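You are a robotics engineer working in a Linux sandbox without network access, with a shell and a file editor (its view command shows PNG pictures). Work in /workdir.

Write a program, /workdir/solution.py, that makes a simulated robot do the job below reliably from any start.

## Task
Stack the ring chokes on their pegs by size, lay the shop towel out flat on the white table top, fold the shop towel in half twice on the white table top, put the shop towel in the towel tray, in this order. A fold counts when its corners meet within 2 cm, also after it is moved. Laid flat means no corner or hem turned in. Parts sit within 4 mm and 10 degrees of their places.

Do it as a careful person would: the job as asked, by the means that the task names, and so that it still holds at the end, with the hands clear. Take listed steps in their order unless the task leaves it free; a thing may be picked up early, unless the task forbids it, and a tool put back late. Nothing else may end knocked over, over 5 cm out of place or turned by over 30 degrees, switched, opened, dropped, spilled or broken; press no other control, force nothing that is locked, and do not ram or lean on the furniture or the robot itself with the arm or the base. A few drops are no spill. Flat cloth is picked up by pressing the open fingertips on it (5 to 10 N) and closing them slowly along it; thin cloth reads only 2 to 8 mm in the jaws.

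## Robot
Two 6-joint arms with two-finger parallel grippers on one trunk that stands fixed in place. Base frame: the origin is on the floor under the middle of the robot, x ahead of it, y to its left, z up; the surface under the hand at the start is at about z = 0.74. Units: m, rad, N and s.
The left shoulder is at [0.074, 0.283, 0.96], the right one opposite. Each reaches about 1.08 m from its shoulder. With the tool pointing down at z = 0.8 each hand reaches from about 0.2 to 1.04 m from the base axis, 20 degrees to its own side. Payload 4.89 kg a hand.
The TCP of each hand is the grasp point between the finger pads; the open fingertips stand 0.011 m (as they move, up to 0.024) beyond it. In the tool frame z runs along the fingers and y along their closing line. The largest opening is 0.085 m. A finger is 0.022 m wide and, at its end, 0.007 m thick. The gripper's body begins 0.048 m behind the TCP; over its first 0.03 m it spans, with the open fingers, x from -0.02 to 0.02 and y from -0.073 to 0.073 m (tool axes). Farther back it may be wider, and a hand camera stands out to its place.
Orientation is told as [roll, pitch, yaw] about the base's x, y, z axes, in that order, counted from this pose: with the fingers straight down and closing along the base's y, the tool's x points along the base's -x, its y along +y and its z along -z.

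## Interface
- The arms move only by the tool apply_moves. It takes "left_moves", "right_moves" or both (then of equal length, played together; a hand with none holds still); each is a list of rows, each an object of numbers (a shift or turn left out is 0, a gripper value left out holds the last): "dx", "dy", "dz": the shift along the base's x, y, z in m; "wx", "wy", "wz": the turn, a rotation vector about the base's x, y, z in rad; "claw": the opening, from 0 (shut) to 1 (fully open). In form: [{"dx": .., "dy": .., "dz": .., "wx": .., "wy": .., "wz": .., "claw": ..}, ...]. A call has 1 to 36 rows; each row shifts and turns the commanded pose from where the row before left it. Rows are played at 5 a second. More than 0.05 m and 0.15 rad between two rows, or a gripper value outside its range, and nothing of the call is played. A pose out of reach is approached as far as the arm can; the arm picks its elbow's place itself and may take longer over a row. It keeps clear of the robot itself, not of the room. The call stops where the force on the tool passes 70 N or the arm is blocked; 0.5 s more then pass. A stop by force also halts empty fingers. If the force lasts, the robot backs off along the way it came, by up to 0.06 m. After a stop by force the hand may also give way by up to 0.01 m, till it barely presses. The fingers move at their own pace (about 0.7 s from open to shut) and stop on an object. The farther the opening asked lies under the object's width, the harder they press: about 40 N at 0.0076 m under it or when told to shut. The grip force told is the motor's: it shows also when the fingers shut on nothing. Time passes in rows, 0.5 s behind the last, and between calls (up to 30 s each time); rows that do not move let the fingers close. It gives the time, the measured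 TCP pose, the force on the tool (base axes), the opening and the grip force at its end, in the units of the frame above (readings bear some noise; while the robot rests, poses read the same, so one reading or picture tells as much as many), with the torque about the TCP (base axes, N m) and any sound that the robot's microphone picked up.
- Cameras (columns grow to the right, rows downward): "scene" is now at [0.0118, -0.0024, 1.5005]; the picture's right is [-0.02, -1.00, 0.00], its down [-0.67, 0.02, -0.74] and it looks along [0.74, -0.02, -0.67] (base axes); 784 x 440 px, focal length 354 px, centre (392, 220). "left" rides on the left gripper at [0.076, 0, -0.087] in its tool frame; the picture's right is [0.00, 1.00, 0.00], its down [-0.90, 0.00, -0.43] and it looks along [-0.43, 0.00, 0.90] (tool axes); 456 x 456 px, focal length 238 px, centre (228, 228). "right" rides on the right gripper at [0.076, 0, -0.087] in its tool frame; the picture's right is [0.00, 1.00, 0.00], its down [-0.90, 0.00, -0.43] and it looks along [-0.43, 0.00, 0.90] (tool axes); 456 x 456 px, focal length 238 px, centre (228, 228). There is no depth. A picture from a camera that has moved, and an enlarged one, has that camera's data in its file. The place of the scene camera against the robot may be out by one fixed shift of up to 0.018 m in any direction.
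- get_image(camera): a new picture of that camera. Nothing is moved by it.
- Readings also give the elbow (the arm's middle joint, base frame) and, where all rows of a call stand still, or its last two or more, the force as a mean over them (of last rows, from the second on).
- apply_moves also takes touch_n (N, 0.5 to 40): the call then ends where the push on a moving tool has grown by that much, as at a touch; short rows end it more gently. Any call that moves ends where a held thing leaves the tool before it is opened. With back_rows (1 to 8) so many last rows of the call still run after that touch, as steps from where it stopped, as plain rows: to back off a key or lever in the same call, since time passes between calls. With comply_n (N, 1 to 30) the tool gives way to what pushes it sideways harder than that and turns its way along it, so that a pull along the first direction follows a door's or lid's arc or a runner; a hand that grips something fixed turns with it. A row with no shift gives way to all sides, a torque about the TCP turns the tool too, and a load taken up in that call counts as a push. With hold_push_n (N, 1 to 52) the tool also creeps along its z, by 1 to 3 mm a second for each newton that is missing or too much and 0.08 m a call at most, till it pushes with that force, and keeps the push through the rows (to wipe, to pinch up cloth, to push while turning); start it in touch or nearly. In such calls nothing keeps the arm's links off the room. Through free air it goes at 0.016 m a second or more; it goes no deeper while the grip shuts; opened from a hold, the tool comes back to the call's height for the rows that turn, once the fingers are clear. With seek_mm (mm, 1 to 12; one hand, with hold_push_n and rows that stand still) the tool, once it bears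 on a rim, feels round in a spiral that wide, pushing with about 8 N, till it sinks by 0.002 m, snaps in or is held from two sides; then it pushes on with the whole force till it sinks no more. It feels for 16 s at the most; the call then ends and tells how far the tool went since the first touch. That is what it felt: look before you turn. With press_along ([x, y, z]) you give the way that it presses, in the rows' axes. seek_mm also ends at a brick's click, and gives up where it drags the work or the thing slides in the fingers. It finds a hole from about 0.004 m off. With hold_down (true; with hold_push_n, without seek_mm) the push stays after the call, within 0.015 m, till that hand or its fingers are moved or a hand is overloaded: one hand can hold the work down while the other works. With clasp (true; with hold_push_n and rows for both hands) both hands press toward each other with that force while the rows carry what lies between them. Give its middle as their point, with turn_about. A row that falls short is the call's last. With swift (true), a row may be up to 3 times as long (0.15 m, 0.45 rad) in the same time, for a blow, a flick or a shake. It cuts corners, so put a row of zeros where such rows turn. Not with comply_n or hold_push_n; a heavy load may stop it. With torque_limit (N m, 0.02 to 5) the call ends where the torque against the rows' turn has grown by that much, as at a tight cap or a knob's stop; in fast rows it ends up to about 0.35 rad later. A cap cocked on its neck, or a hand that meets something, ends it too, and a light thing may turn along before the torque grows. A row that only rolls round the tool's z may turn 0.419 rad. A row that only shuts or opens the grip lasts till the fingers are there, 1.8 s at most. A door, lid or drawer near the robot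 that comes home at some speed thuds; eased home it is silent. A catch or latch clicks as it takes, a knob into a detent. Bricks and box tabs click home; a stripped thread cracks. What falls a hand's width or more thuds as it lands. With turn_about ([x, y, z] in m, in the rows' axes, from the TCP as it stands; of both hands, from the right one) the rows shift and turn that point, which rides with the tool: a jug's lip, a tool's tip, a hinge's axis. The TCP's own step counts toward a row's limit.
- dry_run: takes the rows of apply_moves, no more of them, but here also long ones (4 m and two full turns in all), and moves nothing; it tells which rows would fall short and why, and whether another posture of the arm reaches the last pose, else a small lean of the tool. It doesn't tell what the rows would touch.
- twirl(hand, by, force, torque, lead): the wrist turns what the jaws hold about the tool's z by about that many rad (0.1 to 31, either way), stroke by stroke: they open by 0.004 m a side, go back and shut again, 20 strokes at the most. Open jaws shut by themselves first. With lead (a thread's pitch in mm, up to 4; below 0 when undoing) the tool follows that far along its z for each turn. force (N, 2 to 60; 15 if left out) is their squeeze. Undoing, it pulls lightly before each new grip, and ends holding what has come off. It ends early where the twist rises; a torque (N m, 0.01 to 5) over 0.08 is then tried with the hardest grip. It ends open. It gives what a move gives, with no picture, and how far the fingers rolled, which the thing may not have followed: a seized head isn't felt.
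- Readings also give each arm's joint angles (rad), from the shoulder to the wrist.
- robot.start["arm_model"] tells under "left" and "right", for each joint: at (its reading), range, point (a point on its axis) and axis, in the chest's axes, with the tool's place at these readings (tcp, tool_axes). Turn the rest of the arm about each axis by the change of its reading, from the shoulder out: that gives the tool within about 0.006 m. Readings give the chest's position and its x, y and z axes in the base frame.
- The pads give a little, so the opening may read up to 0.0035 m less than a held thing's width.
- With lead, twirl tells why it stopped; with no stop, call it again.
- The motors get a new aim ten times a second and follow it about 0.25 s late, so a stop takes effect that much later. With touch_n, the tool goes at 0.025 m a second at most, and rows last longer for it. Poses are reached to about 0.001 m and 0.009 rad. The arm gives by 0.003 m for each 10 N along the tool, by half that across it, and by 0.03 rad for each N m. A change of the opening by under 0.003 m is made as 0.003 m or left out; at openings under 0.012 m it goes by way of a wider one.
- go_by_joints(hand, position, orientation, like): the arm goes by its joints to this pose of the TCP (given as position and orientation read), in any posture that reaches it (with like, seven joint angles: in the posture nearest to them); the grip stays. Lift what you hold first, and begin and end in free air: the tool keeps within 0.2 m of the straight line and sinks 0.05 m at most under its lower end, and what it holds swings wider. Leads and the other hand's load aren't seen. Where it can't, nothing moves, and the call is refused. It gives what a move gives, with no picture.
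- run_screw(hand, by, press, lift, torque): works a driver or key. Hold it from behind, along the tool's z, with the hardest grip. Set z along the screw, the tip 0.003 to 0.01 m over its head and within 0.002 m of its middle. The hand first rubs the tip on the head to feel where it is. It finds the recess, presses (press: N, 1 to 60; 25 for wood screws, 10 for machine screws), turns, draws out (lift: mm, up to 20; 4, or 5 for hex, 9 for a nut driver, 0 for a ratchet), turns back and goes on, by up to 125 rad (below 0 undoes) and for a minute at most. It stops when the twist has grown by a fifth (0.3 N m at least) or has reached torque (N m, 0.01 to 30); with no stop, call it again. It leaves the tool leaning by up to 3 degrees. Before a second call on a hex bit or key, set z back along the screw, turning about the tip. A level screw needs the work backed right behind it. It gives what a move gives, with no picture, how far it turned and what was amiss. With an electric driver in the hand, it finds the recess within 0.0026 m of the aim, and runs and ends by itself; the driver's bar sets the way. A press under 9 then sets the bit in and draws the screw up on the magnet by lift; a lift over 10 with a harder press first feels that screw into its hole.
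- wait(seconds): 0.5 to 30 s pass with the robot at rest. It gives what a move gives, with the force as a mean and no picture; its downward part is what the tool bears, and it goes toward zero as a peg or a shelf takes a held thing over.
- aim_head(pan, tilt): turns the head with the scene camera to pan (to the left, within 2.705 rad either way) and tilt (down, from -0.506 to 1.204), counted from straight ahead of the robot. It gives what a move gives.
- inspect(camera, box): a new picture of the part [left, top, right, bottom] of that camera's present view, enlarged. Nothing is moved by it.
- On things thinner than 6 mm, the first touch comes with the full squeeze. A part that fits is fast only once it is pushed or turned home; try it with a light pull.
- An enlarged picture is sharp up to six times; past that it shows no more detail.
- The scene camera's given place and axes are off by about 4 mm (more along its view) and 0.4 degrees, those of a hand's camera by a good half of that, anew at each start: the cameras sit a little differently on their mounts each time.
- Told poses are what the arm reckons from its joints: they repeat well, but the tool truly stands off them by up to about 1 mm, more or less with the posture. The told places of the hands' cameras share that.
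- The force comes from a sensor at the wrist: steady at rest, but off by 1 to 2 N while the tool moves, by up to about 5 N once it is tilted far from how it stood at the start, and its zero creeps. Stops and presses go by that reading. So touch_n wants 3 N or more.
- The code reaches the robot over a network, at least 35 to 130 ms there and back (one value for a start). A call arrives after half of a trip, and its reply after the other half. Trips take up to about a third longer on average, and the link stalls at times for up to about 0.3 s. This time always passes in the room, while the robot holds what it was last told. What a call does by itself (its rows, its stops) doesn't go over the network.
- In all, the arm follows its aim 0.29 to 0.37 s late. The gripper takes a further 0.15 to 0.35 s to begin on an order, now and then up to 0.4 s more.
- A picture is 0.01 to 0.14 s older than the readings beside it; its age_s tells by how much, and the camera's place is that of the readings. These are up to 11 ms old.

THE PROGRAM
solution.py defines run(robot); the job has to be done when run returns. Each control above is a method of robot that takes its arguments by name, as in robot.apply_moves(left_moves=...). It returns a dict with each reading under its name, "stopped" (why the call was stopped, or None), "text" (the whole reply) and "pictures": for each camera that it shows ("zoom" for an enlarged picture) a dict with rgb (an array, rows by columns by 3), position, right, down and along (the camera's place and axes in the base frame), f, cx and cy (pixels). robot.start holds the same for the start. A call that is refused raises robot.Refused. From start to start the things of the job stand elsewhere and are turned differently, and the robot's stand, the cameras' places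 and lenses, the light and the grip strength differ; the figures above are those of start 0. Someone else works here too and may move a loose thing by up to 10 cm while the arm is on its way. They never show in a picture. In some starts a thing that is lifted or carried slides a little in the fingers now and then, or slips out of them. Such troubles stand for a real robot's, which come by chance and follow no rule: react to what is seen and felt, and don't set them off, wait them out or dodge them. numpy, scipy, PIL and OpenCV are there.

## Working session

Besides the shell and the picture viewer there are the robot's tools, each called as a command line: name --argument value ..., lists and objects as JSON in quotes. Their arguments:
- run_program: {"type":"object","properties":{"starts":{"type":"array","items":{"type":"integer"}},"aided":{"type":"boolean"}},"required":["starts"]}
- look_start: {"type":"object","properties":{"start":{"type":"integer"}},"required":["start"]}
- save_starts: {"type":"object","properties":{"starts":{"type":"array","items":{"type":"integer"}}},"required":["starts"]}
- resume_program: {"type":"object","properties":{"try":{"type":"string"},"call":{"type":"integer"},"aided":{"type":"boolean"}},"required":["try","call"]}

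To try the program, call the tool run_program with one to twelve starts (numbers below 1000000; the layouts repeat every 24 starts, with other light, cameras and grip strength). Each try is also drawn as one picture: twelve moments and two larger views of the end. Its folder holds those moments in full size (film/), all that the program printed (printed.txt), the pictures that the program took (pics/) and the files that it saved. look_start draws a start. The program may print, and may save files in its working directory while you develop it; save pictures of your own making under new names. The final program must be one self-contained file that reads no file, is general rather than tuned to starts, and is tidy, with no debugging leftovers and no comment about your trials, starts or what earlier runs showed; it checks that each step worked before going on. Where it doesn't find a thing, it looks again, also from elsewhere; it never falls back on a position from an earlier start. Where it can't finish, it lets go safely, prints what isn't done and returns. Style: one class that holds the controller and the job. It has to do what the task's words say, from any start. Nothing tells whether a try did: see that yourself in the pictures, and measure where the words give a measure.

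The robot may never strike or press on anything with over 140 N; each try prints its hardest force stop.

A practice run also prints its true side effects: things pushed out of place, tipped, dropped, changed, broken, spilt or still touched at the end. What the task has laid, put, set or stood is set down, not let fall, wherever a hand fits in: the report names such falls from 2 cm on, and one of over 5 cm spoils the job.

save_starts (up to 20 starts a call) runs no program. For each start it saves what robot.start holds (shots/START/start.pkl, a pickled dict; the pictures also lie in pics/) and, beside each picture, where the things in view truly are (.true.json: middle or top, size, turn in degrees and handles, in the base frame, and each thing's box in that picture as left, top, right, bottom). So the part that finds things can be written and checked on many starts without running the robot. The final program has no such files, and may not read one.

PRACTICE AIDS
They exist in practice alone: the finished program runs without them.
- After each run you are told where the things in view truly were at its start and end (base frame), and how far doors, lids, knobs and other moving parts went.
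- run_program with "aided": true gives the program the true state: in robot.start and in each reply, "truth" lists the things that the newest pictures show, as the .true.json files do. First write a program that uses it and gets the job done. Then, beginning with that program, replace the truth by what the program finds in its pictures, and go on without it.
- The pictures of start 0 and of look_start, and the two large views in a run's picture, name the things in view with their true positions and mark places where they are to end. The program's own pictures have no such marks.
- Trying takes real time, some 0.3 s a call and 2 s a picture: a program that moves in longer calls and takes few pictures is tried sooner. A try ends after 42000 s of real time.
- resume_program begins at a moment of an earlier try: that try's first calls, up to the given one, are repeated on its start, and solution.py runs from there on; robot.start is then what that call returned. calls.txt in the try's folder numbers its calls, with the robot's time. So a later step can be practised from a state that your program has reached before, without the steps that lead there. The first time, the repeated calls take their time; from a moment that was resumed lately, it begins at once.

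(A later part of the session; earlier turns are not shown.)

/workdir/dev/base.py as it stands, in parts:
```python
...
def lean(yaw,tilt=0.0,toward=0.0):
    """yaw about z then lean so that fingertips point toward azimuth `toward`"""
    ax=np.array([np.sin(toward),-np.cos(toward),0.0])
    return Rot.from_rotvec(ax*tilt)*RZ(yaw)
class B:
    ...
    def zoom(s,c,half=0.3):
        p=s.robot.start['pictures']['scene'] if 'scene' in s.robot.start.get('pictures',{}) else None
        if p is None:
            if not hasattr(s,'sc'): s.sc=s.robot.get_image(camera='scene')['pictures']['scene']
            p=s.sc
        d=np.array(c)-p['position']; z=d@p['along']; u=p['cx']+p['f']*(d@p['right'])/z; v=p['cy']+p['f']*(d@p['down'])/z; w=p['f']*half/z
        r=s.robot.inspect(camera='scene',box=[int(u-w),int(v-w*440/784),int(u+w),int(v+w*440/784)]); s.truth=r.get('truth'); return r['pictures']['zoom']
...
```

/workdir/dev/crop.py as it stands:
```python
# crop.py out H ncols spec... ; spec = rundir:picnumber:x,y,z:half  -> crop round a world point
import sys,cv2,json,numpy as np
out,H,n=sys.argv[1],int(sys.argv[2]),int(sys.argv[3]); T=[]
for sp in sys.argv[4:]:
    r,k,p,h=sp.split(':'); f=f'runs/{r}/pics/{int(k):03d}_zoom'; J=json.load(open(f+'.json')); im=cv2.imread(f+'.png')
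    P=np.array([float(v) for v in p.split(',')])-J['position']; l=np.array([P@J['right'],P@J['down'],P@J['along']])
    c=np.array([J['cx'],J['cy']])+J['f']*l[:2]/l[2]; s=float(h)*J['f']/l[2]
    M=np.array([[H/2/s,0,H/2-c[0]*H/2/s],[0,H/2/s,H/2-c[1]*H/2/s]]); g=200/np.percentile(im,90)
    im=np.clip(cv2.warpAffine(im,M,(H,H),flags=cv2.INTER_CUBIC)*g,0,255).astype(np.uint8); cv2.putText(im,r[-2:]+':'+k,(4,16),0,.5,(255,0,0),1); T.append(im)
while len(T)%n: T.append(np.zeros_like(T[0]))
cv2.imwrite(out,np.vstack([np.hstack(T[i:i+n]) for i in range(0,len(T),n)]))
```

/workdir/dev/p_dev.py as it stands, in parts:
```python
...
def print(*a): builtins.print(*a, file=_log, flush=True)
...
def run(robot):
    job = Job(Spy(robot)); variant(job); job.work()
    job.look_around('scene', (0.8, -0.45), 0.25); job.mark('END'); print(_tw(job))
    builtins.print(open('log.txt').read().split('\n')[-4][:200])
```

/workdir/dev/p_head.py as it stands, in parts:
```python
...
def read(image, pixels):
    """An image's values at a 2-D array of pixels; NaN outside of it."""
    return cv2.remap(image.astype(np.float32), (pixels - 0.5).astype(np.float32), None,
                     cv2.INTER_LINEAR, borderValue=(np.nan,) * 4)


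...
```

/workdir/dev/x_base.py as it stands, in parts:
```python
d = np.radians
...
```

```bash
cd /workdir; cat > dev/rel.py <<'E'
# rel.py out run starts : per start the right hand's view at 'in', the scene before and after the release
import sys,glob,json,cv2,numpy as np,subprocess
specs=[]
for s in sys.argv[3].split(','):
    r=f'{sys.argv[2]}_start{s}'; F=sorted(glob.glob(f'runs/{r}/pics/*zoom.json'),key=lambda f:int(f.split('/')[-1].split('_')[0]))
    K=[int(f.split('/')[-1].split('_')[0]) for f in F]; i=max(i for i,f in enumerate(F) if json.load(open(f))['position'][2]<1.4)
    specs+=[f'{r}:{K[i]}:0.76,-0.31,0.765:0.05',f'{r}:{K[i+1]}:0.80,-0.22,0.75:0.15',f'{r}:{K[i+4]}:0.80,-0.22,0.75:0.15',f'{r}:{K[i+4]}:0.73,-0.31,0.75:0.05']
subprocess.run(['python3','dev/crop.py',sys.argv[1],'330','4']+specs)
E
python3 dev/rel.py dev/v.png 026 5,2,17,6; grep -A3 "^  hang" runs/026_start{5,2,17,6,3,9}/log.txt | grep -v within | cut -c15-220
```

```text
5/log.txt:  hang t663 n346 l:w4.4 [913,-122,976] lean0.70 r:w4.4 [912,-306,978] lean0.69 open 0.09 maxgap 13 [[897,-324,995],[903,-329,987],[901,-326,993],[904,-316,988]]
5/log.txt-  in t669 n350 l:w4.4 [741,-123,767] lean0.70 r:w4.4 [742,-307,766] lean0.70 open 0.23 maxgap 13 [[727,-325,783],[732,-330,775],[731,-326,781],[734,-317,776]]
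5/log.txt-  folded [-12.  15.   9.   5.] 1.129 [10.  3.  2.  6.] 9 t677 n358  open 0.27 maxgap 24 [[715,-325,747],[710,-331,745],[728,-327,749],[730,-317,749]]

2/log.txt:  hang t682 n340 l:w4.4 [910,-126,975] lean0.60 r:w4.4 [911,-308,975] lean0.44 open 0.09 maxgap 13 [[900,-324,997],[903,-328,988],[903,-324,994],[906,-315,987]]
2/log.txt-  in t689 n344 l:w4.4 [739,-125,764] lean0.46 r:w4.4 [738,-308,764] lean0.45 open 0.23 maxgap 13 [[728,-324,786],[731,-328,777],[731,-324,783],[734,-315,776]]
2/log.txt-  folded [-18.  16.  10.   4.] 1.117 [9. 5. 2. 5.] 6 t697 n352  open 0.27 maxgap 23 [[696,-320,747],[707,-329,746],[713,-324,749],[718,-314,748]]

17/log.txt:  hang t649 n337 l:w4.5 [909,-124,978] lean0.70 r:w4.5 [909,-311,978] lean0.70 open 0.08 maxgap 9 [[893,-330,996],[898,-323,988],[900,-331,991],[901,-328,987]]
17/log.txt-  in t656 n341 l:w4.5 [738,-123,767] lean0.70 r:w4.5 [738,-310,768] lean0.71 open 0.24 maxgap 9 [[721,-329,786],[727,-322,778],[728,-330,781],[730,-327,777]]
17/log.txt-  folded [-13.  10.   4.   5.] 1.136 [11. 11.  0.  3.] 8 t664 n349  open 0.27 maxgap 21 [[695,-330,745],[691,-322,745],[710,-332,754],[710,-328,752]]

6/log.txt:  hang t653 n341 l:w4.3 [912,-121,975] lean0.60 r:w4.3 [910,-307,974] lean0.45 open 0.07 maxgap 10 [[900,-327,994],[903,-327,986],[903,-325,992],[905,-318,987]]
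6/log.txt-  in t660 n345 l:w4.3 [742,-122,765] lean0.45 r:w4.3 [742,-306,765] lean0.45 open 0.22 maxgap 10 [[732,-326,785],[735,-326,778],[735,-325,783],[736,-317,779]]
6/log.txt-  folded [-11.  -7.   4. -10.] 1.005 [7. 7. 0. 7.] 8 t668 n353  open 0.24 maxgap 12 [[713,-328,747],[720,-326,747],[718,-326,753],[720,-318,752]]

3/log.txt:  hang t624 n323 l:w4.0 [912,-124,977] lean0.60 r:w4.0 [913,-307,977] lean0.45 open 0.07 maxgap 9 [[902,-328,999],[906,-328,987],[907,-329,990],[909,-322,985]]
3/log.txt-  in t630 n327 l:w4.0 [739,-124,765] lean0.45 r:w4.0 [740,-306,765] lean0.45 open 0.22 maxgap 10 [[729,-327,787],[733,-327,775],[735,-327,778],[736,-320,773]]
3/log.txt-  folded [-8. -2.  5. -5.] 1.039 [ 5. 11.  0.  5.] 9 t639 n335  open 0.24 maxgap 16 [[708,-327,748],[714,-325,749],[719,-327,766],[722,-319,763]]

9/log.txt:  hang t657 n341 l:w4.1 [909,-115,971] lean0.70 r:w4.1 [909,-306,971] lean0.69 open 0.09 maxgap 23 [[893,-322,990],[897,-328,983],[897,-328,988],[898,-305,985]]
9/log.txt-  in t663 n345 l:w4.1 [743,-117,766] lean0.70 r:w4.1 [743,-307,766] lean0.70 open 0.24 maxgap 24 [[728,-322,786],[731,-328,779],[731,-329,784],[733,-305,780]]
9/log.txt-  folded [ 3. 18. 16. -1.] 1.18 [9. 3. 1. 1.] 8 t672 n353  open 0.28 maxgap 34 [[707,-321,748],[689,-324,746],[716,-330,749],[717,-305,749]]
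```

View /workdir/dev/v.png

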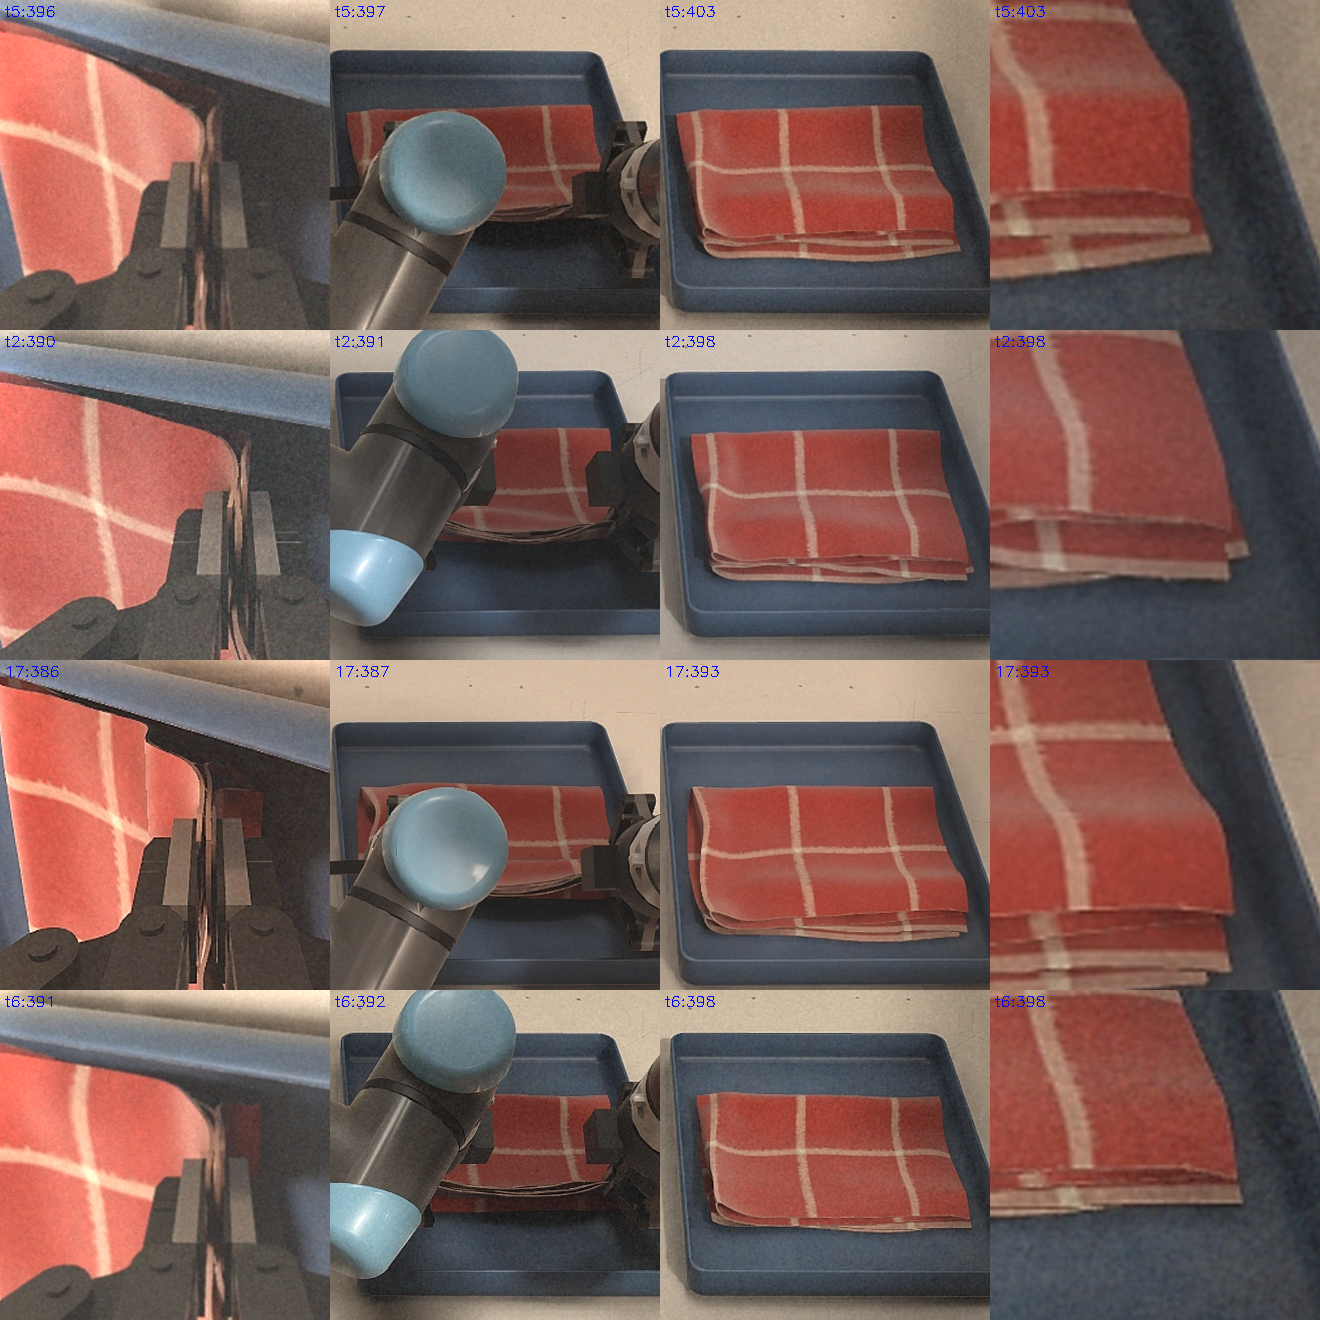

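```bash
cd /workdir; cat > dev/f1.py <<'E'
import sys,re,glob,numpy as np
np.set_printoptions(linewidth=200,precision=0,suppress=True)
def C(l): return np.array(eval(l.split()[-1]))
def tips(l): return np.array([eval(t) for t in re.findall(r'w[\d.]+ (\[.*?\])',l)])
def nums(l): return np.array([float(v) for v in re.search(r'\[(.*?)\]',l).group(1).split()])
for f in sorted(glob.glob(f'runs/{sys.argv[1]}_start*/log.txt'),key=lambda f:int(re.search(r'start(\d+)',f).group(1))):
    L=open(f).read().split('\n'); n=re.search(r'start(\d+)',f).group(1)
    I=[i for i,l in enumerate(L) if l.startswith('  plan')]
    if not I: continue
    i=I[0]; e=[l for l in L[:i] if l.startswith('  ends')][-1]; c0=C(e); tk=L[i-1]; c1=C(tk); T=tips(tk); P=nums(L[i]); ov=next(l for l in L[i:] if l.startswith('  over')); c2=C(ov); E=tips(ov); c3=C(next(l for l in L[i:] if l.startswith('  folded')))
    S=P[4:12].reshape(4,2); s=f'{n:>3}'
    for k,(a,b,sa,sb) in enumerate(((3,2,0,3),(0,1,1,2))):
        bite=(T[k,0]-c1[a,0])*.81+(c1[a,2]-T[k,2])*.58; b2=np.hypot(c2[a,0]-E[k,0],c2[a,2]-E[k,2])
        s+=f' | {"LR"[k]} farerr{S[sb,0]-c0[b,0]:3.0f} hemerr{nums(e)[2*k]-c0[a,0]:3.0f} len{c0[b,0]-c0[a,0]:4d} tip{T[k,0]} far-end{c0[b,0]-E[k,0]:3d} bite{bite:3.0f},{b2:3.0f} lean{float(re.findall(r"lean([.0-9]+)",ov)[k]):.2f} K{c3[a,0]-E[k,0]-b2:3.0f} creep{c3[b,0]-c0[b,0]:2d} res{c3[a,0]-c3[b,0]:4d} z{c3[a,2]-741}'
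    print(s)
E
python3 dev/f1.py 026; python3 dev/f1.py 025
cat > dev/tr.py <<'E'
import sys,re,glob,numpy as np
def C(l): return np.array(eval(l.split()[-1]))
def tips(l): return np.array([eval(t) for t in re.findall(r'w[\d.]+ (\[.*?\])',l)])
def mg(c): return np.linalg.norm(c[:,None]-c[None],axis=-1).max()
for f in sorted(glob.glob(f'runs/{sys.argv[1]}_start*/log.txt'),key=lambda f:int(re.search(r'start(\d+)',f).group(1))):
    L=open(f).read().split('\n'); n=re.search(r'start(\d+)',f).group(1)
    for i,l in enumerate(L):
        if l.startswith('  in '):
            e=C([l for l in L[:i] if l.startswith('  ends')][-1]); c=C(l); T=tips(l); t=T[np.abs(T[:,1]-c[0,1]).argmin()]; a=C(next(l for l in L[i:] if l.startswith('  folded')))
            v=[l for l in L[:i] if l.startswith('variant')][-1]; o=[1,0,3,2]; b=np.hypot(c[:,0]-t[0],c[:,2]-t[2])
            print(f'{n:>3}',v[8:60],'bite',np.round(b[o]).astype(int),'beyond',np.round(t[0]-a[o,0]-b[o]).astype(int),'dy',(a-c)[o,1],'z',a[o,2]-741,f'gap {mg(e):.0f}>{mg(c):.0f}>{mg(a):.0f}')
E
python3 dev/tr.py 026
```

```text
  2 | L farerr -2 hemerr -1 len 461 tip586 far-end 41 bite 16, 16 lean0.30 K 10 creep 0 res -15 z2 | R farerr  0 hemerr -9 len 459 tip586 far-end 30 bite 14, 13 lean0.18 K 14 creep 0 res  -3 z1
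  3 | L farerr -1 hemerr  1 len 460 tip589 far-end 45 bite 22, 23 lean0.27 K 14 creep-1 res  -7 z2 | R farerr  0 hemerr -5 len 459 tip589 far-end 32 bite 18, 16 lean0.17 K 15 creep-1 res   0 z1
  4 | L farerr -2 hemerr  0 len 461 tip586 far-end 43 bite 19, 19 lean0.30 K  6 creep 0 res -18 z2 | R farerr  0 hemerr -8 len 457 tip586 far-end 29 bite 15, 14 lean0.18 K  9 creep 0 res  -6 z2
  5 | L farerr -2 hemerr -2 len 461 tip590 far-end 48 bite 24, 22 lean0.27 K 13 creep-2 res -11 z2 | R farerr  0 hemerr -9 len 459 tip590 far-end 35 bite 19, 19 lean0.15 K 12 creep 0 res  -4 z2
  6 | L farerr -1 hemerr  1 len 460 tip587 far-end 45 bite 21, 21 lean0.27 K 20 creep 3 res  -7 z2 | R farerr  0 hemerr -8 len 459 tip586 far-end 30 bite 17, 17 lean0.18 K 12 creep-2 res   1 z1
  7 | L farerr  0 hemerr  3 len 461 tip589 far-end 45 bite 22, 21 lean0.27 K 14 creep-1 res  -9 z2 | R farerr  3 hemerr -6 len 459 tip589 far-end 30 bite 18, 17 lean0.18 K 12 creep 0 res  -1 z1
  8 | L farerr -1 hemerr  1 len 460 tip588 far-end 42 bite 21, 21 lean0.30 K 13 creep-1 res  -7 z2 | R farerr  0 hemerr -7 len 459 tip587 far-end 27 bite 16, 16 lean0.18 K 13 creep-1 res   3 z1
  9 | L farerr -2 hemerr -1 len 460 tip586 far-end 41 bite 18, 18 lean0.30 K  5 creep 0 res -18 z2 | R farerr  2 hemerr -7 len 459 tip587 far-end 29 bite 16, 15 lean0.18 K  9 creep 0 res  -5 z2
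 15 | L farerr  1 hemerr  1 len 461 tip586 far-end 43 bite 19, 20 lean0.21 K 20 creep 2 res  -5 z2 | R farerr  3 hemerr -7 len 458 tip586 far-end 27 bite 14, 15 lean0.24 K 11 creep-1 res   0 z1
 17 | L farerr  0 hemerr  2 len 461 tip590 far-end 44 bite 24, 21 lean0.18 K 17 creep-1 res  -5 z3 | R farerr  2 hemerr -9 len 458 tip590 far-end 30 bite 19, 20 lean0.21 K 18 creep-1 res   9 z1
 34 | L farerr -2 hemerr  3 len 460 tip593 far-end 38 bite  9,  9 lean0.36 K 16 creep 0 res -13 z2 | R farerr -4 hemerr -2 len 461 tip593 far-end 23 bite  9,  9 lean0.21 K 16 creep 0 res   2 z1
 35 | L farerr  1 hemerr  4 len 460 tip593 far-end 37 bite  9,  6 lean0.32 K 17 creep 0 res -14 z2 | R farerr  6 hemerr  0 len 460 tip593 far-end 17 bite 12, 11 lean0.23 K 12 creep 0 res   6 z3
 36 | L farerr -1 hemerr  1 len 460 tip593 far-end 36 bite  1,  1 lean0.33 K 19 creep 1 res -17 z2 | R farerr -5 hemerr -6 len 460 tip592 far-end 21 bite  8,  9 lean0.24 K 17 creep 0 res   5 z1
 37 | L farerr  1 hemerr  3 len 460 tip594 far-end 30 bite 14, 14 lean0.36 K 14 creep 0 res  -2 z2 | R farerr  3 hemerr -3 len 462 tip593 far-end 19 bite  8,  7 lean0.24 K 18 creep 0 res   6 z3
 38 | L farerr  2 hemerr  4 len 459 tip594 far-end 36 bite -4,  4 lean0.33 K 13 creep 1 res -20 z2 | R farerr  8 hemerr -1 len 459 tip593 far-end 15 bite 14, 15 lean0.24 K 12 creep 1 res  11 z4
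 40 | L farerr -4 hemerr  3 len 460 tip592 far-end 38 bite  9, 10 lean0.33 K 14 creep 0 res -14 z2 | R farerr  5 hemerr -1 len 458 tip593 far-end 17 bite  9,  9 lean0.24 K 15 creep 3 res   4 z6
 42 | L farerr  3 hemerr  5 len 459 tip594 far-end 35 bite 14, 14 lean0.33 K 11 creep 0 res -10 z2 | R farerr 11 hemerr -2 len 459 tip594 far-end 15 bite 13, 10 lean0.23 K 13 creep 1 res   7 z2
 43 | L farerr -5 hemerr  4 len 459 tip593 far-end 37 bite 14, 14 lean0.33 K 12 creep 1 res -12 z2 | R farerr  2 hemerr -1 len 459 tip592 far-end 20 bite  8,  8 lean0.24 K 16 creep 1 res   3 z6
 44 | L farerr -2 hemerr  4 len 459 tip594 far-end 36 bite 15, 15 lean0.33 K 12 creep 0 res  -9 z2 | R farerr  3 hemerr  0 len 458 tip593 far-end 18 bite 10,  9 lean0.24 K 15 creep 2 res   4 z4
 45 | L farerr  0 hemerr  4 len 460 tip593 far-end 35 bite 10,  9 lean0.36 K 17 creep 0 res  -9 z2 | R farerr 10 hemerr  0 len 459 tip594 far-end 15 bite 16, 13 lean0.24 K 12 creep 1 res   9 z6
 46 | L farerr  0 hemerr  2 len 460 tip593 far-end 38 bite 11, 13 lean0.36 K 12 creep 0 res -13 z2 | R farerr  4 hemerr -3 len 461 tip593 far-end 20 bite 12, 11 lean0.24 K 12 creep 0 res   3 z3
 47 | L farerr  4 hemerr  2 len 460 tip593 far-end 35 bite  9,  8 lean0.26 K 19 creep 0 res  -8 z2 | R farerr  9 hemerr -1 len 461 tip593 far-end 16 bite 11, 12 lean0.30 K 14 creep 0 res  10 z2
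  2 2 {1: 0.0, 2: 0.006, 4: 0.006} 0.45 bite [15 24 13 20] beyond [16 18  7  5] dy [-1  4  1  0] z [5 6 7 8] gap 18>15>23
  3 3 {1: 0.003, 2: 0.006, 4: 0.006} 0.45 bite [12 25  9 14] beyond [14  7  9  7] dy [2 0 1 0] z [ 8  7 22 25] gap 18>17>22
  4 4 {1: 0.0, 2: 0.002, 4: 0.002} 0.7 bite [12 21 10 15] beyond [6 4 5 2] dy [-1 -2  0 -3] z [11  9 18 20] gap 17>14>16
  5 5 {1: 0.003, 2: 0.002, 4: 0.002} 0.7 bite [13 23 13 19] beyond [19  4 -1 -5] dy [-1  0  0 -1] z [4 6 8 8] gap 16>13>25
  6 6 {1: 0.0, 2: 0.002, 4: 0.002} 0.45 bite [15 22 15 19] beyond [7 7 7 5] dy [ 0 -2 -1 -1] z [ 6  6 11 12] gap 15>12>13
  7 7 {1: 0.003, 2: 0.002, 4: 0.002} 0.45 bite [14 22 14 20] beyond [8 7 6 5] dy [ 0 -2  0  0] z [ 6  6 11 12] gap 15>11>14
  8 8 {1: 0.0, 2: 0.006, 4: 0.006} 0.7 bite [13 25 16 21] beyond [14  8 10  8] dy [3 1 1 1] z [ 7  5 16 16] gap 14>12>15
  9 9 {1: 0.0, 2: 0.006, 4: 0.006} 0.7 bite [18 25 17 22] beyond [36 11  9  5] dy [ 4  1  0 -1] z [5 7 8 8] gap 25>24>34
 15 15 {1: 0.0, 2: 0.002, 4: 0.002} 0.7 bite [12 23 16 21] beyond [8 6 4 4] dy [ 2  1  0 -1] z [ 6  5 11 12] gap 14>11>13
 17 17 {1: 0.003, 2: 0.006, 4: 0.006} 0.7 bite [15 25 12 16] beyond [32 18 16 12] dy [ 0 -1 -1 -2] z [ 4  4 11 13] gap 16>13>23
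```

```bash
cd /workdir; cat > dev/ov.py <<'E'
# ov.py out run starts which(-3 fold1,-2 fold2,-1 tray) hand(0/1): hand view at 'over' and the scene after
import sys,glob,json,cv2,numpy as np,subprocess
specs=[]; S=[]; w=int(sys.argv[4]); h=int(sys.argv[5])
for s in sys.argv[3].split(','):
    r=f'{sys.argv[2]}_start{s}'; F=sorted(glob.glob(f'runs/{r}/pics/*zoom.json'),key=lambda f:int(f.split('/')[-1].split('_')[0]))
    J=[json.load(open(f)) for f in F]; K=[int(f.split('/')[-1].split('_')[0]) for f in F]
    I=[i for i in range(len(F)-2) if J[i]['position'][2]<1.4 and J[i+1]['position'][2]<1.4 and K[i+1]==K[i]+1 and J[i+2]['position'][2]>1.4 and K[i+2]==K[i]+2]; i=I[w]
    j=J[i+h]; p=np.array(j['position'])+.135*(np.array(j['along'])+np.array(j['down'])*(228-j['cy'])/j['f']+np.array(j['right'])*(228-j['cx'])/j['f'])
    specs+=[f'{r}:{K[i+h]}:{p[0]},{p[1]},{p[2]}:0.075']; S+=[f'{r}:{K[i+3]}:{(.92,.84,.8)[w]},{(-.08,-.03,-.22)[w]},0.745:0.2']
subprocess.run(['python3','dev/crop.py',sys.argv[1],'340',str(len(S))]+specs+S)
E
python3 dev/ov.py dev/v.png 026 4,9,6,15 -3 0
```

```text
(no output)
```

View /workdir/dev/v.png

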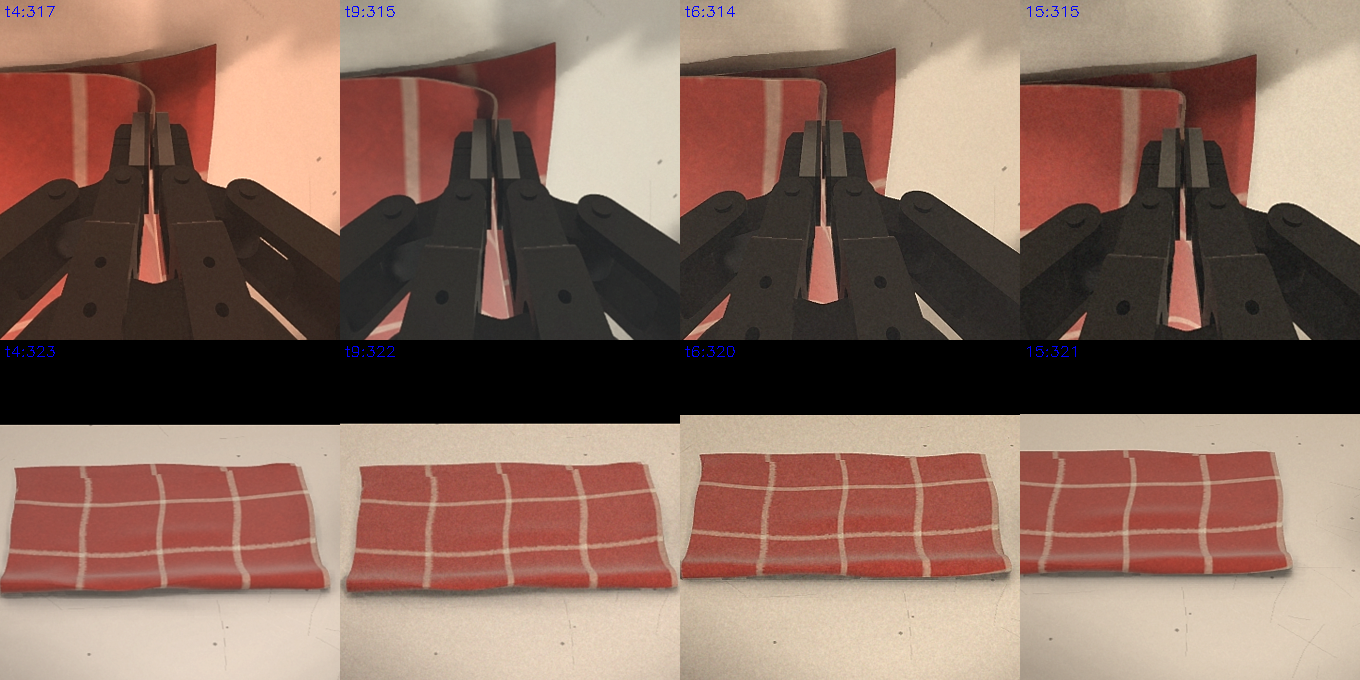

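```bash
cd /workdir; python3 dev/ov.py dev/v.png 026 9,17,5,15 -1 1; python3 dev/ov.py dev/v2.png 026 9,17,5,15 -1 0; python3 - <<'E'
import cv2,numpy as np
a=cv2.imread('/workdir/dev/v.png'); b=cv2.imread('/workdir/dev/v2.png')
im=np.vstack([a[:340],b[:340],a[400:660]]).astype(float); im=255*(im/255)**.7
cv2.imwrite('/workdir/dev/v.png',im.astype(np.uint8))
E
```

```text
(no output)
```

View /workdir/dev/v.png

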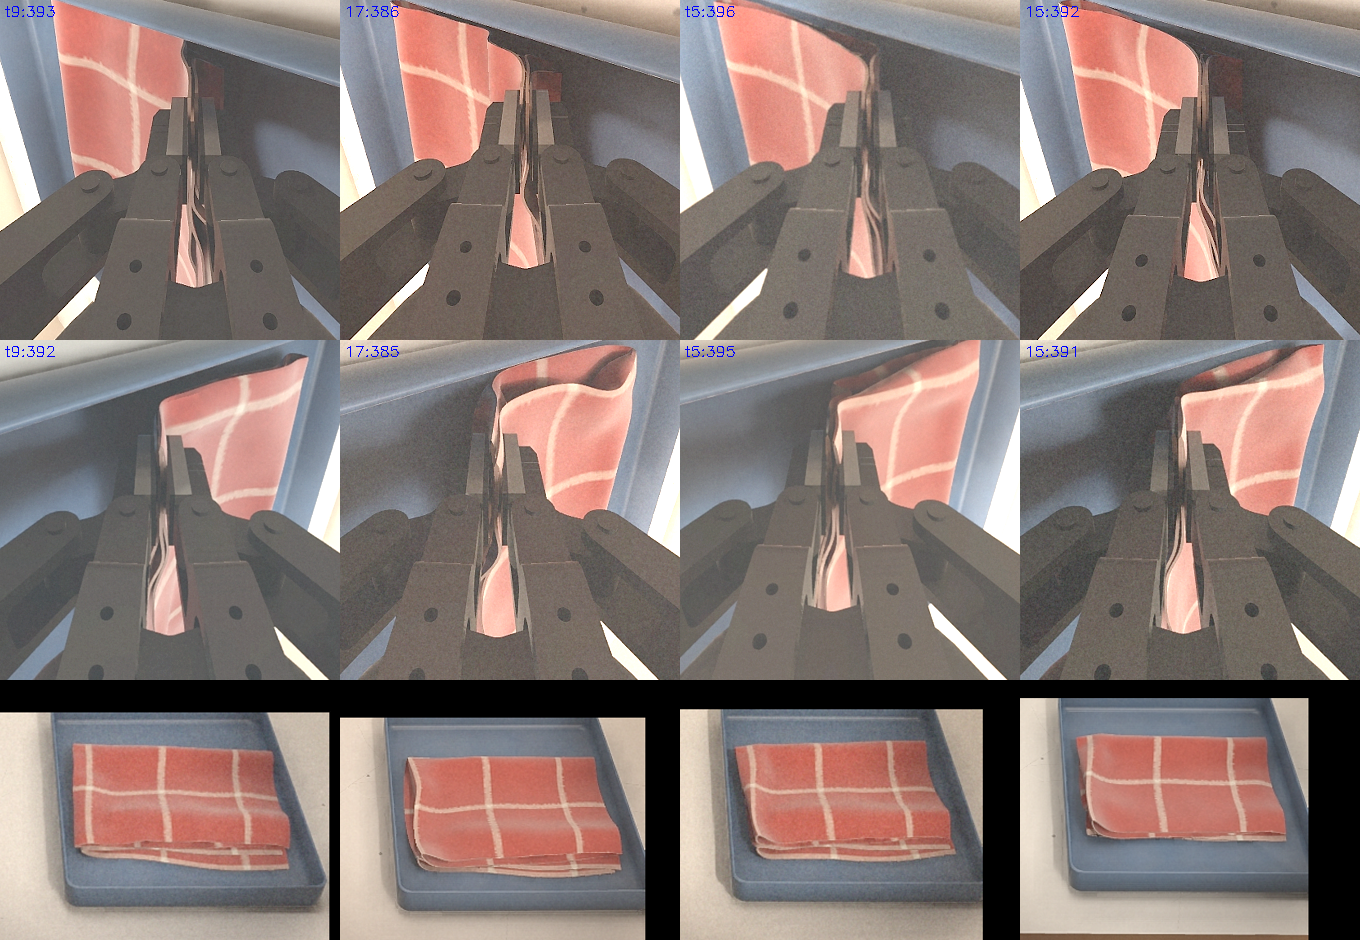

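```bash
cd /workdir; python3 - <<'E'
import cv2,numpy as np,json
T=[]
for r,k in (('9',393),('17',386),('5',396),('15',392),('2',390),('6',391)):
    im=cv2.imread(f'runs/026_start{r}/pics/{k}_zoom.png'); J=json.load(open(f'runs/026_start{r}/pics/{k}_zoom.json')); h,w=im.shape[:2]
    cx=int(J['cx']); c=im[0:200,cx-130:cx+90].astype(float); c=np.clip(255*(c/np.percentile(c,97))**.6,0,255).astype(np.uint8)
    c=cv2.resize(c,None,fx=2,fy=2,interpolation=cv2.INTER_CUBIC); cv2.putText(c,r,(5,20),0,.7,(255,0,0),2); T.append(c)
cv2.imwrite('dev/v.png',np.vstack([np.hstack(T[:3]),np.hstack(T[3:])]))
E
for s in 9 17 5 2 6 15; do tail -1 runs/026_start$s/log.txt | grep -o "'top_z': [0-9.]*"; sed -n '/FOLDED/,$p' runs/026_start$s/log.txt | grep folded | cut -c1-70; done
```

```text
'top_z': 0.765
  folded [ 8. -8.  5. -5.] 1.062 [4. 7. 0. 8.] 6 t575 n312  open 0.27 
  folded [ 3. 18. 16. -1.] 1.18 [9. 3. 1. 1.] 8 t672 n353  open 0.28 m
'top_z': 0.769
  folded [-1. 22. -4. -0.] 1.064 [3. 5. 2. 5.] 19 t567 n308  open 0.27
  folded [-13.  10.   4.   5.] 1.136 [11. 11.  0.  3.] 8 t664 n349  op
'top_z': 0.774
  folded [ 3. 10. -4. -3.] 1.035 [2. 7. 0. 5.] 17 t578 n317  open 0.27
  folded [-12.  15.   9.   5.] 1.129 [10.  3.  2.  6.] 9 t677 n358  op
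'top_z': 0.771
  folded [ 5. 10. -4. -4.] 1.036 [3. 7. 0. 5.] 19 t597 n311  open 0.27
  folded [-18.  16.  10.   4.] 1.117 [9. 5. 2. 5.] 6 t697 n352  open 0
'top_z': 0.779
  folded [-2. 16. -3. -3.] 1.023 [2. 8. 2. 3.] 19 t571 n312  open 0.26
  folded [-11.  -7.   4. -10.] 1.005 [7. 7. 0. 7.] 8 t668 n353  open 0
'top_z': 0.78
  folded [-1. 21. -2. -5.] 1.028 [2. 9. 1. 3.] 21 t568 n313  open 0.27
  folded [-10.   1.   7. -10.] 1.023 [8. 9. 0. 7.] 7 t665 n354  open 0
```

View /workdir/dev/v.png

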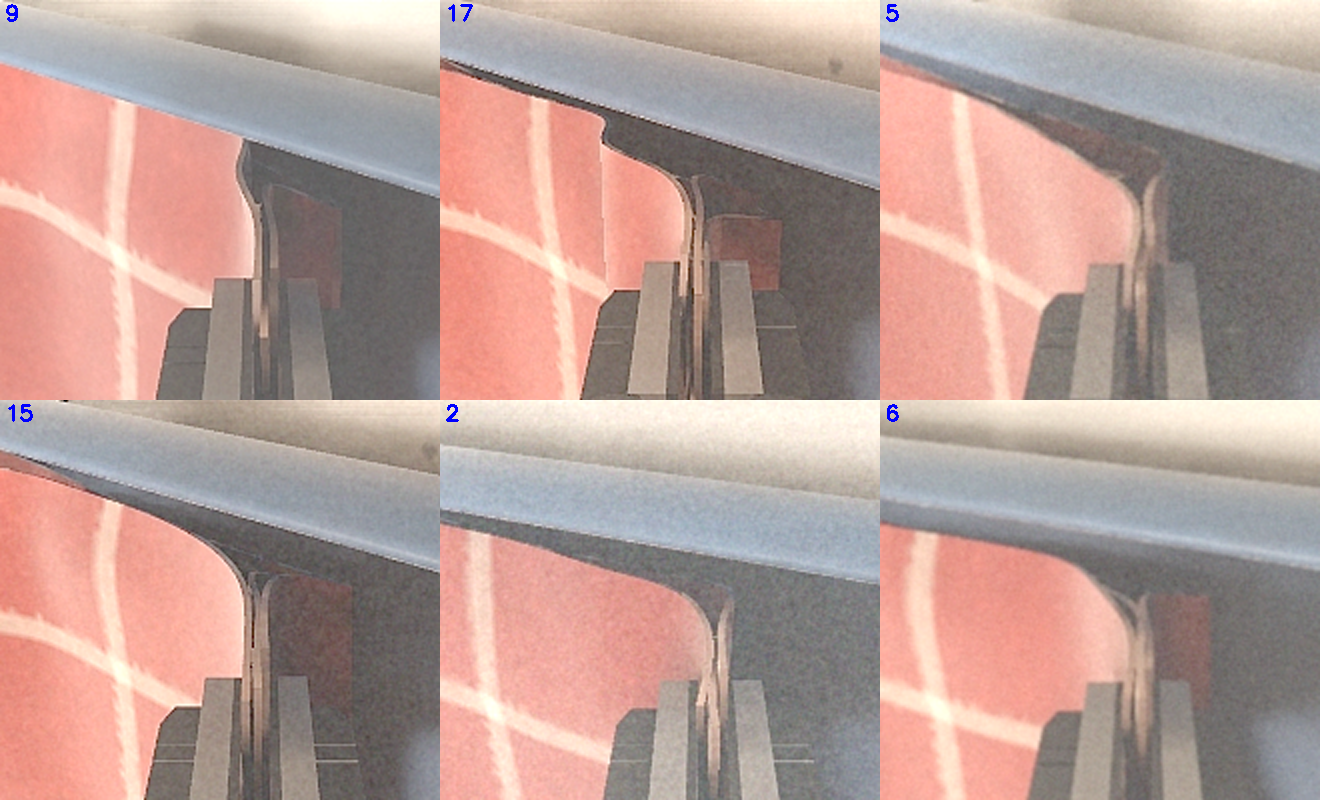

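```bash
cd /workdir; python3 dev/crop.py dev/v.png 330 4 026_start0:234:0.72,-0.14,0.745:0.2 026_start0:241:0.62,-0.1,0.745:0.15 026_start0:249:0.62,-0.1,0.745:0.15 026_start0:257:0.62,-0.1,0.745:0.15 026_start0:265:0.62,-0.1,0.745:0.15 026_start1:230:0.62,-0.05,0.745:0.15 026_start1:266:0.66,-0.2,0.745:0.12 026_start1:274:0.62,-0.2,0.745:0.12; grep -h "press\|slid" runs/026_start0/log.txt | cut -c1-120
cat > dev/f2.py <<'E'
import sys,re,glob,numpy as np
def C(l): return np.array(eval(l.split()[-1]))
def tips(l): return np.array([eval(t) for t in re.findall(r'w[\d.]+ (\[.*?\])',l)])
def nums(l): return np.array([float(v) for v in re.search(r'\[(.*?)\]',l).group(1).split()])
for f in sorted(glob.glob(f'runs/{sys.argv[1]}_start*/log.txt'),key=lambda f:int(re.search(r'start(\d+)',f).group(1))):
    L=open(f).read().split('\n'); n=re.search(r'start(\d+)',f).group(1)
    I=[i for i,l in enumerate(L) if l.startswith('  plan')]
    if len(I)<2: continue
    i=I[-1]; e=[l for l in L[:i] if l.startswith('  ends')][-1]; c0=C(e); P=nums(L[i]); ov=next(l for l in L[i:] if l.startswith('  over')); c2=C(ov); E=tips(ov)[0]; fo=next(l for l in L[i:] if l.startswith('  folded')); c3=C(fo)
    S=P[4:12].reshape(4,2); b=np.hypot(c2[:,0]-E[0],c2[:,2]-E[2]); m=np.argsort(c0[:,0])[:2]; st=np.argsort(c0[:,0])[2:]
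    print(f'{n:>3} farerr{S[3,0]-c0[:,0].max():3.0f} hemerr{nums(e)[0]-c0[:,0].min():3.0f} far-end{c0[:,0].max()-E[0]:3d} bite',np.round(b[m]).astype(int),'K',np.round(c3[m,0]-E[0]-b[m]).astype(int),'creep',(c3-c0)[st,0],'moved-still',np.round(c3[m,:2].mean(0)-c3[st,:2].mean(0),1),'sides',nums(next(l for l in L[i:] if l.startswith('  folded') and nums(l)[1]>-100)))
E
python3 dev/f2.py 026
```

```text
  press t356 n195 l:w0.0 [691,-125,742] lean0.00 r:w0.0 [795,-310,742] lean0.00 [4.9, 4.9]
  slid t361 n196 l:w0.0 [605,57,742] lean0.00 r:w0.0 [606,-154,742] lean0.00 None
  press t373 n204 l:w0.0 [608,58,743] lean0.01 r:w0.0 [615,-141,743] lean0.01 [5.2, 5.5]
  slid t375 n205 l:w0.0 [606,57,742] lean0.01 r:w0.0 [607,-143,743] lean0.01 None
  press t387 n211 l:w0.0 [610,55,742] lean0.01 r:w0.0 [615,-159,742] lean0.00 [5.3, 4.9]
  slid t388 n212 l:w0.0 [606,55,742] lean0.01 r:w0.0 [606,-159,742] lean0.00 None
  press t401 n218 l:w0.0 [894,-33,744] lean0.34 r:w0.0 [873,-204,742] lean0.01 [4.4, 5.6]
  slid t403 n219 l:w0.0 [952,-33,744] lean0.33 r:w0.0 [929,-205,742] lean0.00 None
  press t416 n225 l:w0.0 [651,44,742] lean0.00 r:w0.0 [644,-186,742] lean0.00 [4.9, 4.6]
  slid t418 n226 l:w0.0 [606,60,742] lean0.01 r:w0.0 [607,-170,742] lean0.01 None
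  press t430 n232 l:w0.0 [617,64,742] lean0.00 r:w0.0 [616,-169,742] lean0.00 [5.1, 5.0]
  slid t431 n233 l:w0.0 [606,64,743] lean0.00 r:w0.0 [606,-169,742] lean0.00 None
Stopped, as the shop towel could not be slid to the table's edge. Not done: lay the shop towel flat, fold it twice, put 
  2 farerr -4 hemerr -8 far-end 53 bite [29 19] K [16 19] creep [-1 -1] moved-still [-5.5 -7. ] sides [ 4. 12. -4. -5.]
  3 farerr -5 hemerr -4 far-end 50 bite [27 18] K [ 9 15] creep [-3 -2] moved-still [-8.  -3.5] sides [-0. 13. -5. -2.]
  4 farerr-10 hemerr -5 far-end 46 bite [22 15] K [12 16] creep [-2 -3] moved-still [-7. -4.] sides [ 7. 11. -4. -4.]
  5 farerr -3 hemerr -6 far-end 46 bite [26 16] K [10 16] creep [-3 -3] moved-still [-4.5 -7. ] sides [ 4.  8. -3. -5.]
  6 farerr -4 hemerr -4 far-end 42 bite [23 16] K [10 15] creep [-3 -4] moved-still [-3. -5.] sides [-1. 13. -2. -4.]
  7 farerr -2 hemerr -3 far-end 43 bite [23 13] K [11 17] creep [-3 -2] moved-still [-4.5 -5.5] sides [-3. 16. -3. -4.]
  8 farerr -4 hemerr -5 far-end 45 bite [27 19] K [ 9 14] creep [-3 -3] moved-still [-3.5 -3.5] sides [-2. 16. -4. -3.]
  9 farerr -4 hemerr -6 far-end 47 bite [26 18] K [ 7 15] creep [-3 -4] moved-still [-6.  -8.5] sides [ 9. -8.  4. -4.]
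 15 farerr -3 hemerr -4 far-end 45 bite [23 13] K [15 20] creep [-3 -3] moved-still [-1.5 -4.5] sides [-0. 22. -2. -5.]
 17 farerr -4 hemerr -6 far-end 45 bite [22 15] K [11 16] creep [0 0] moved-still [-9.5  2.5] sides [-2. 24. -3. -0.]
```

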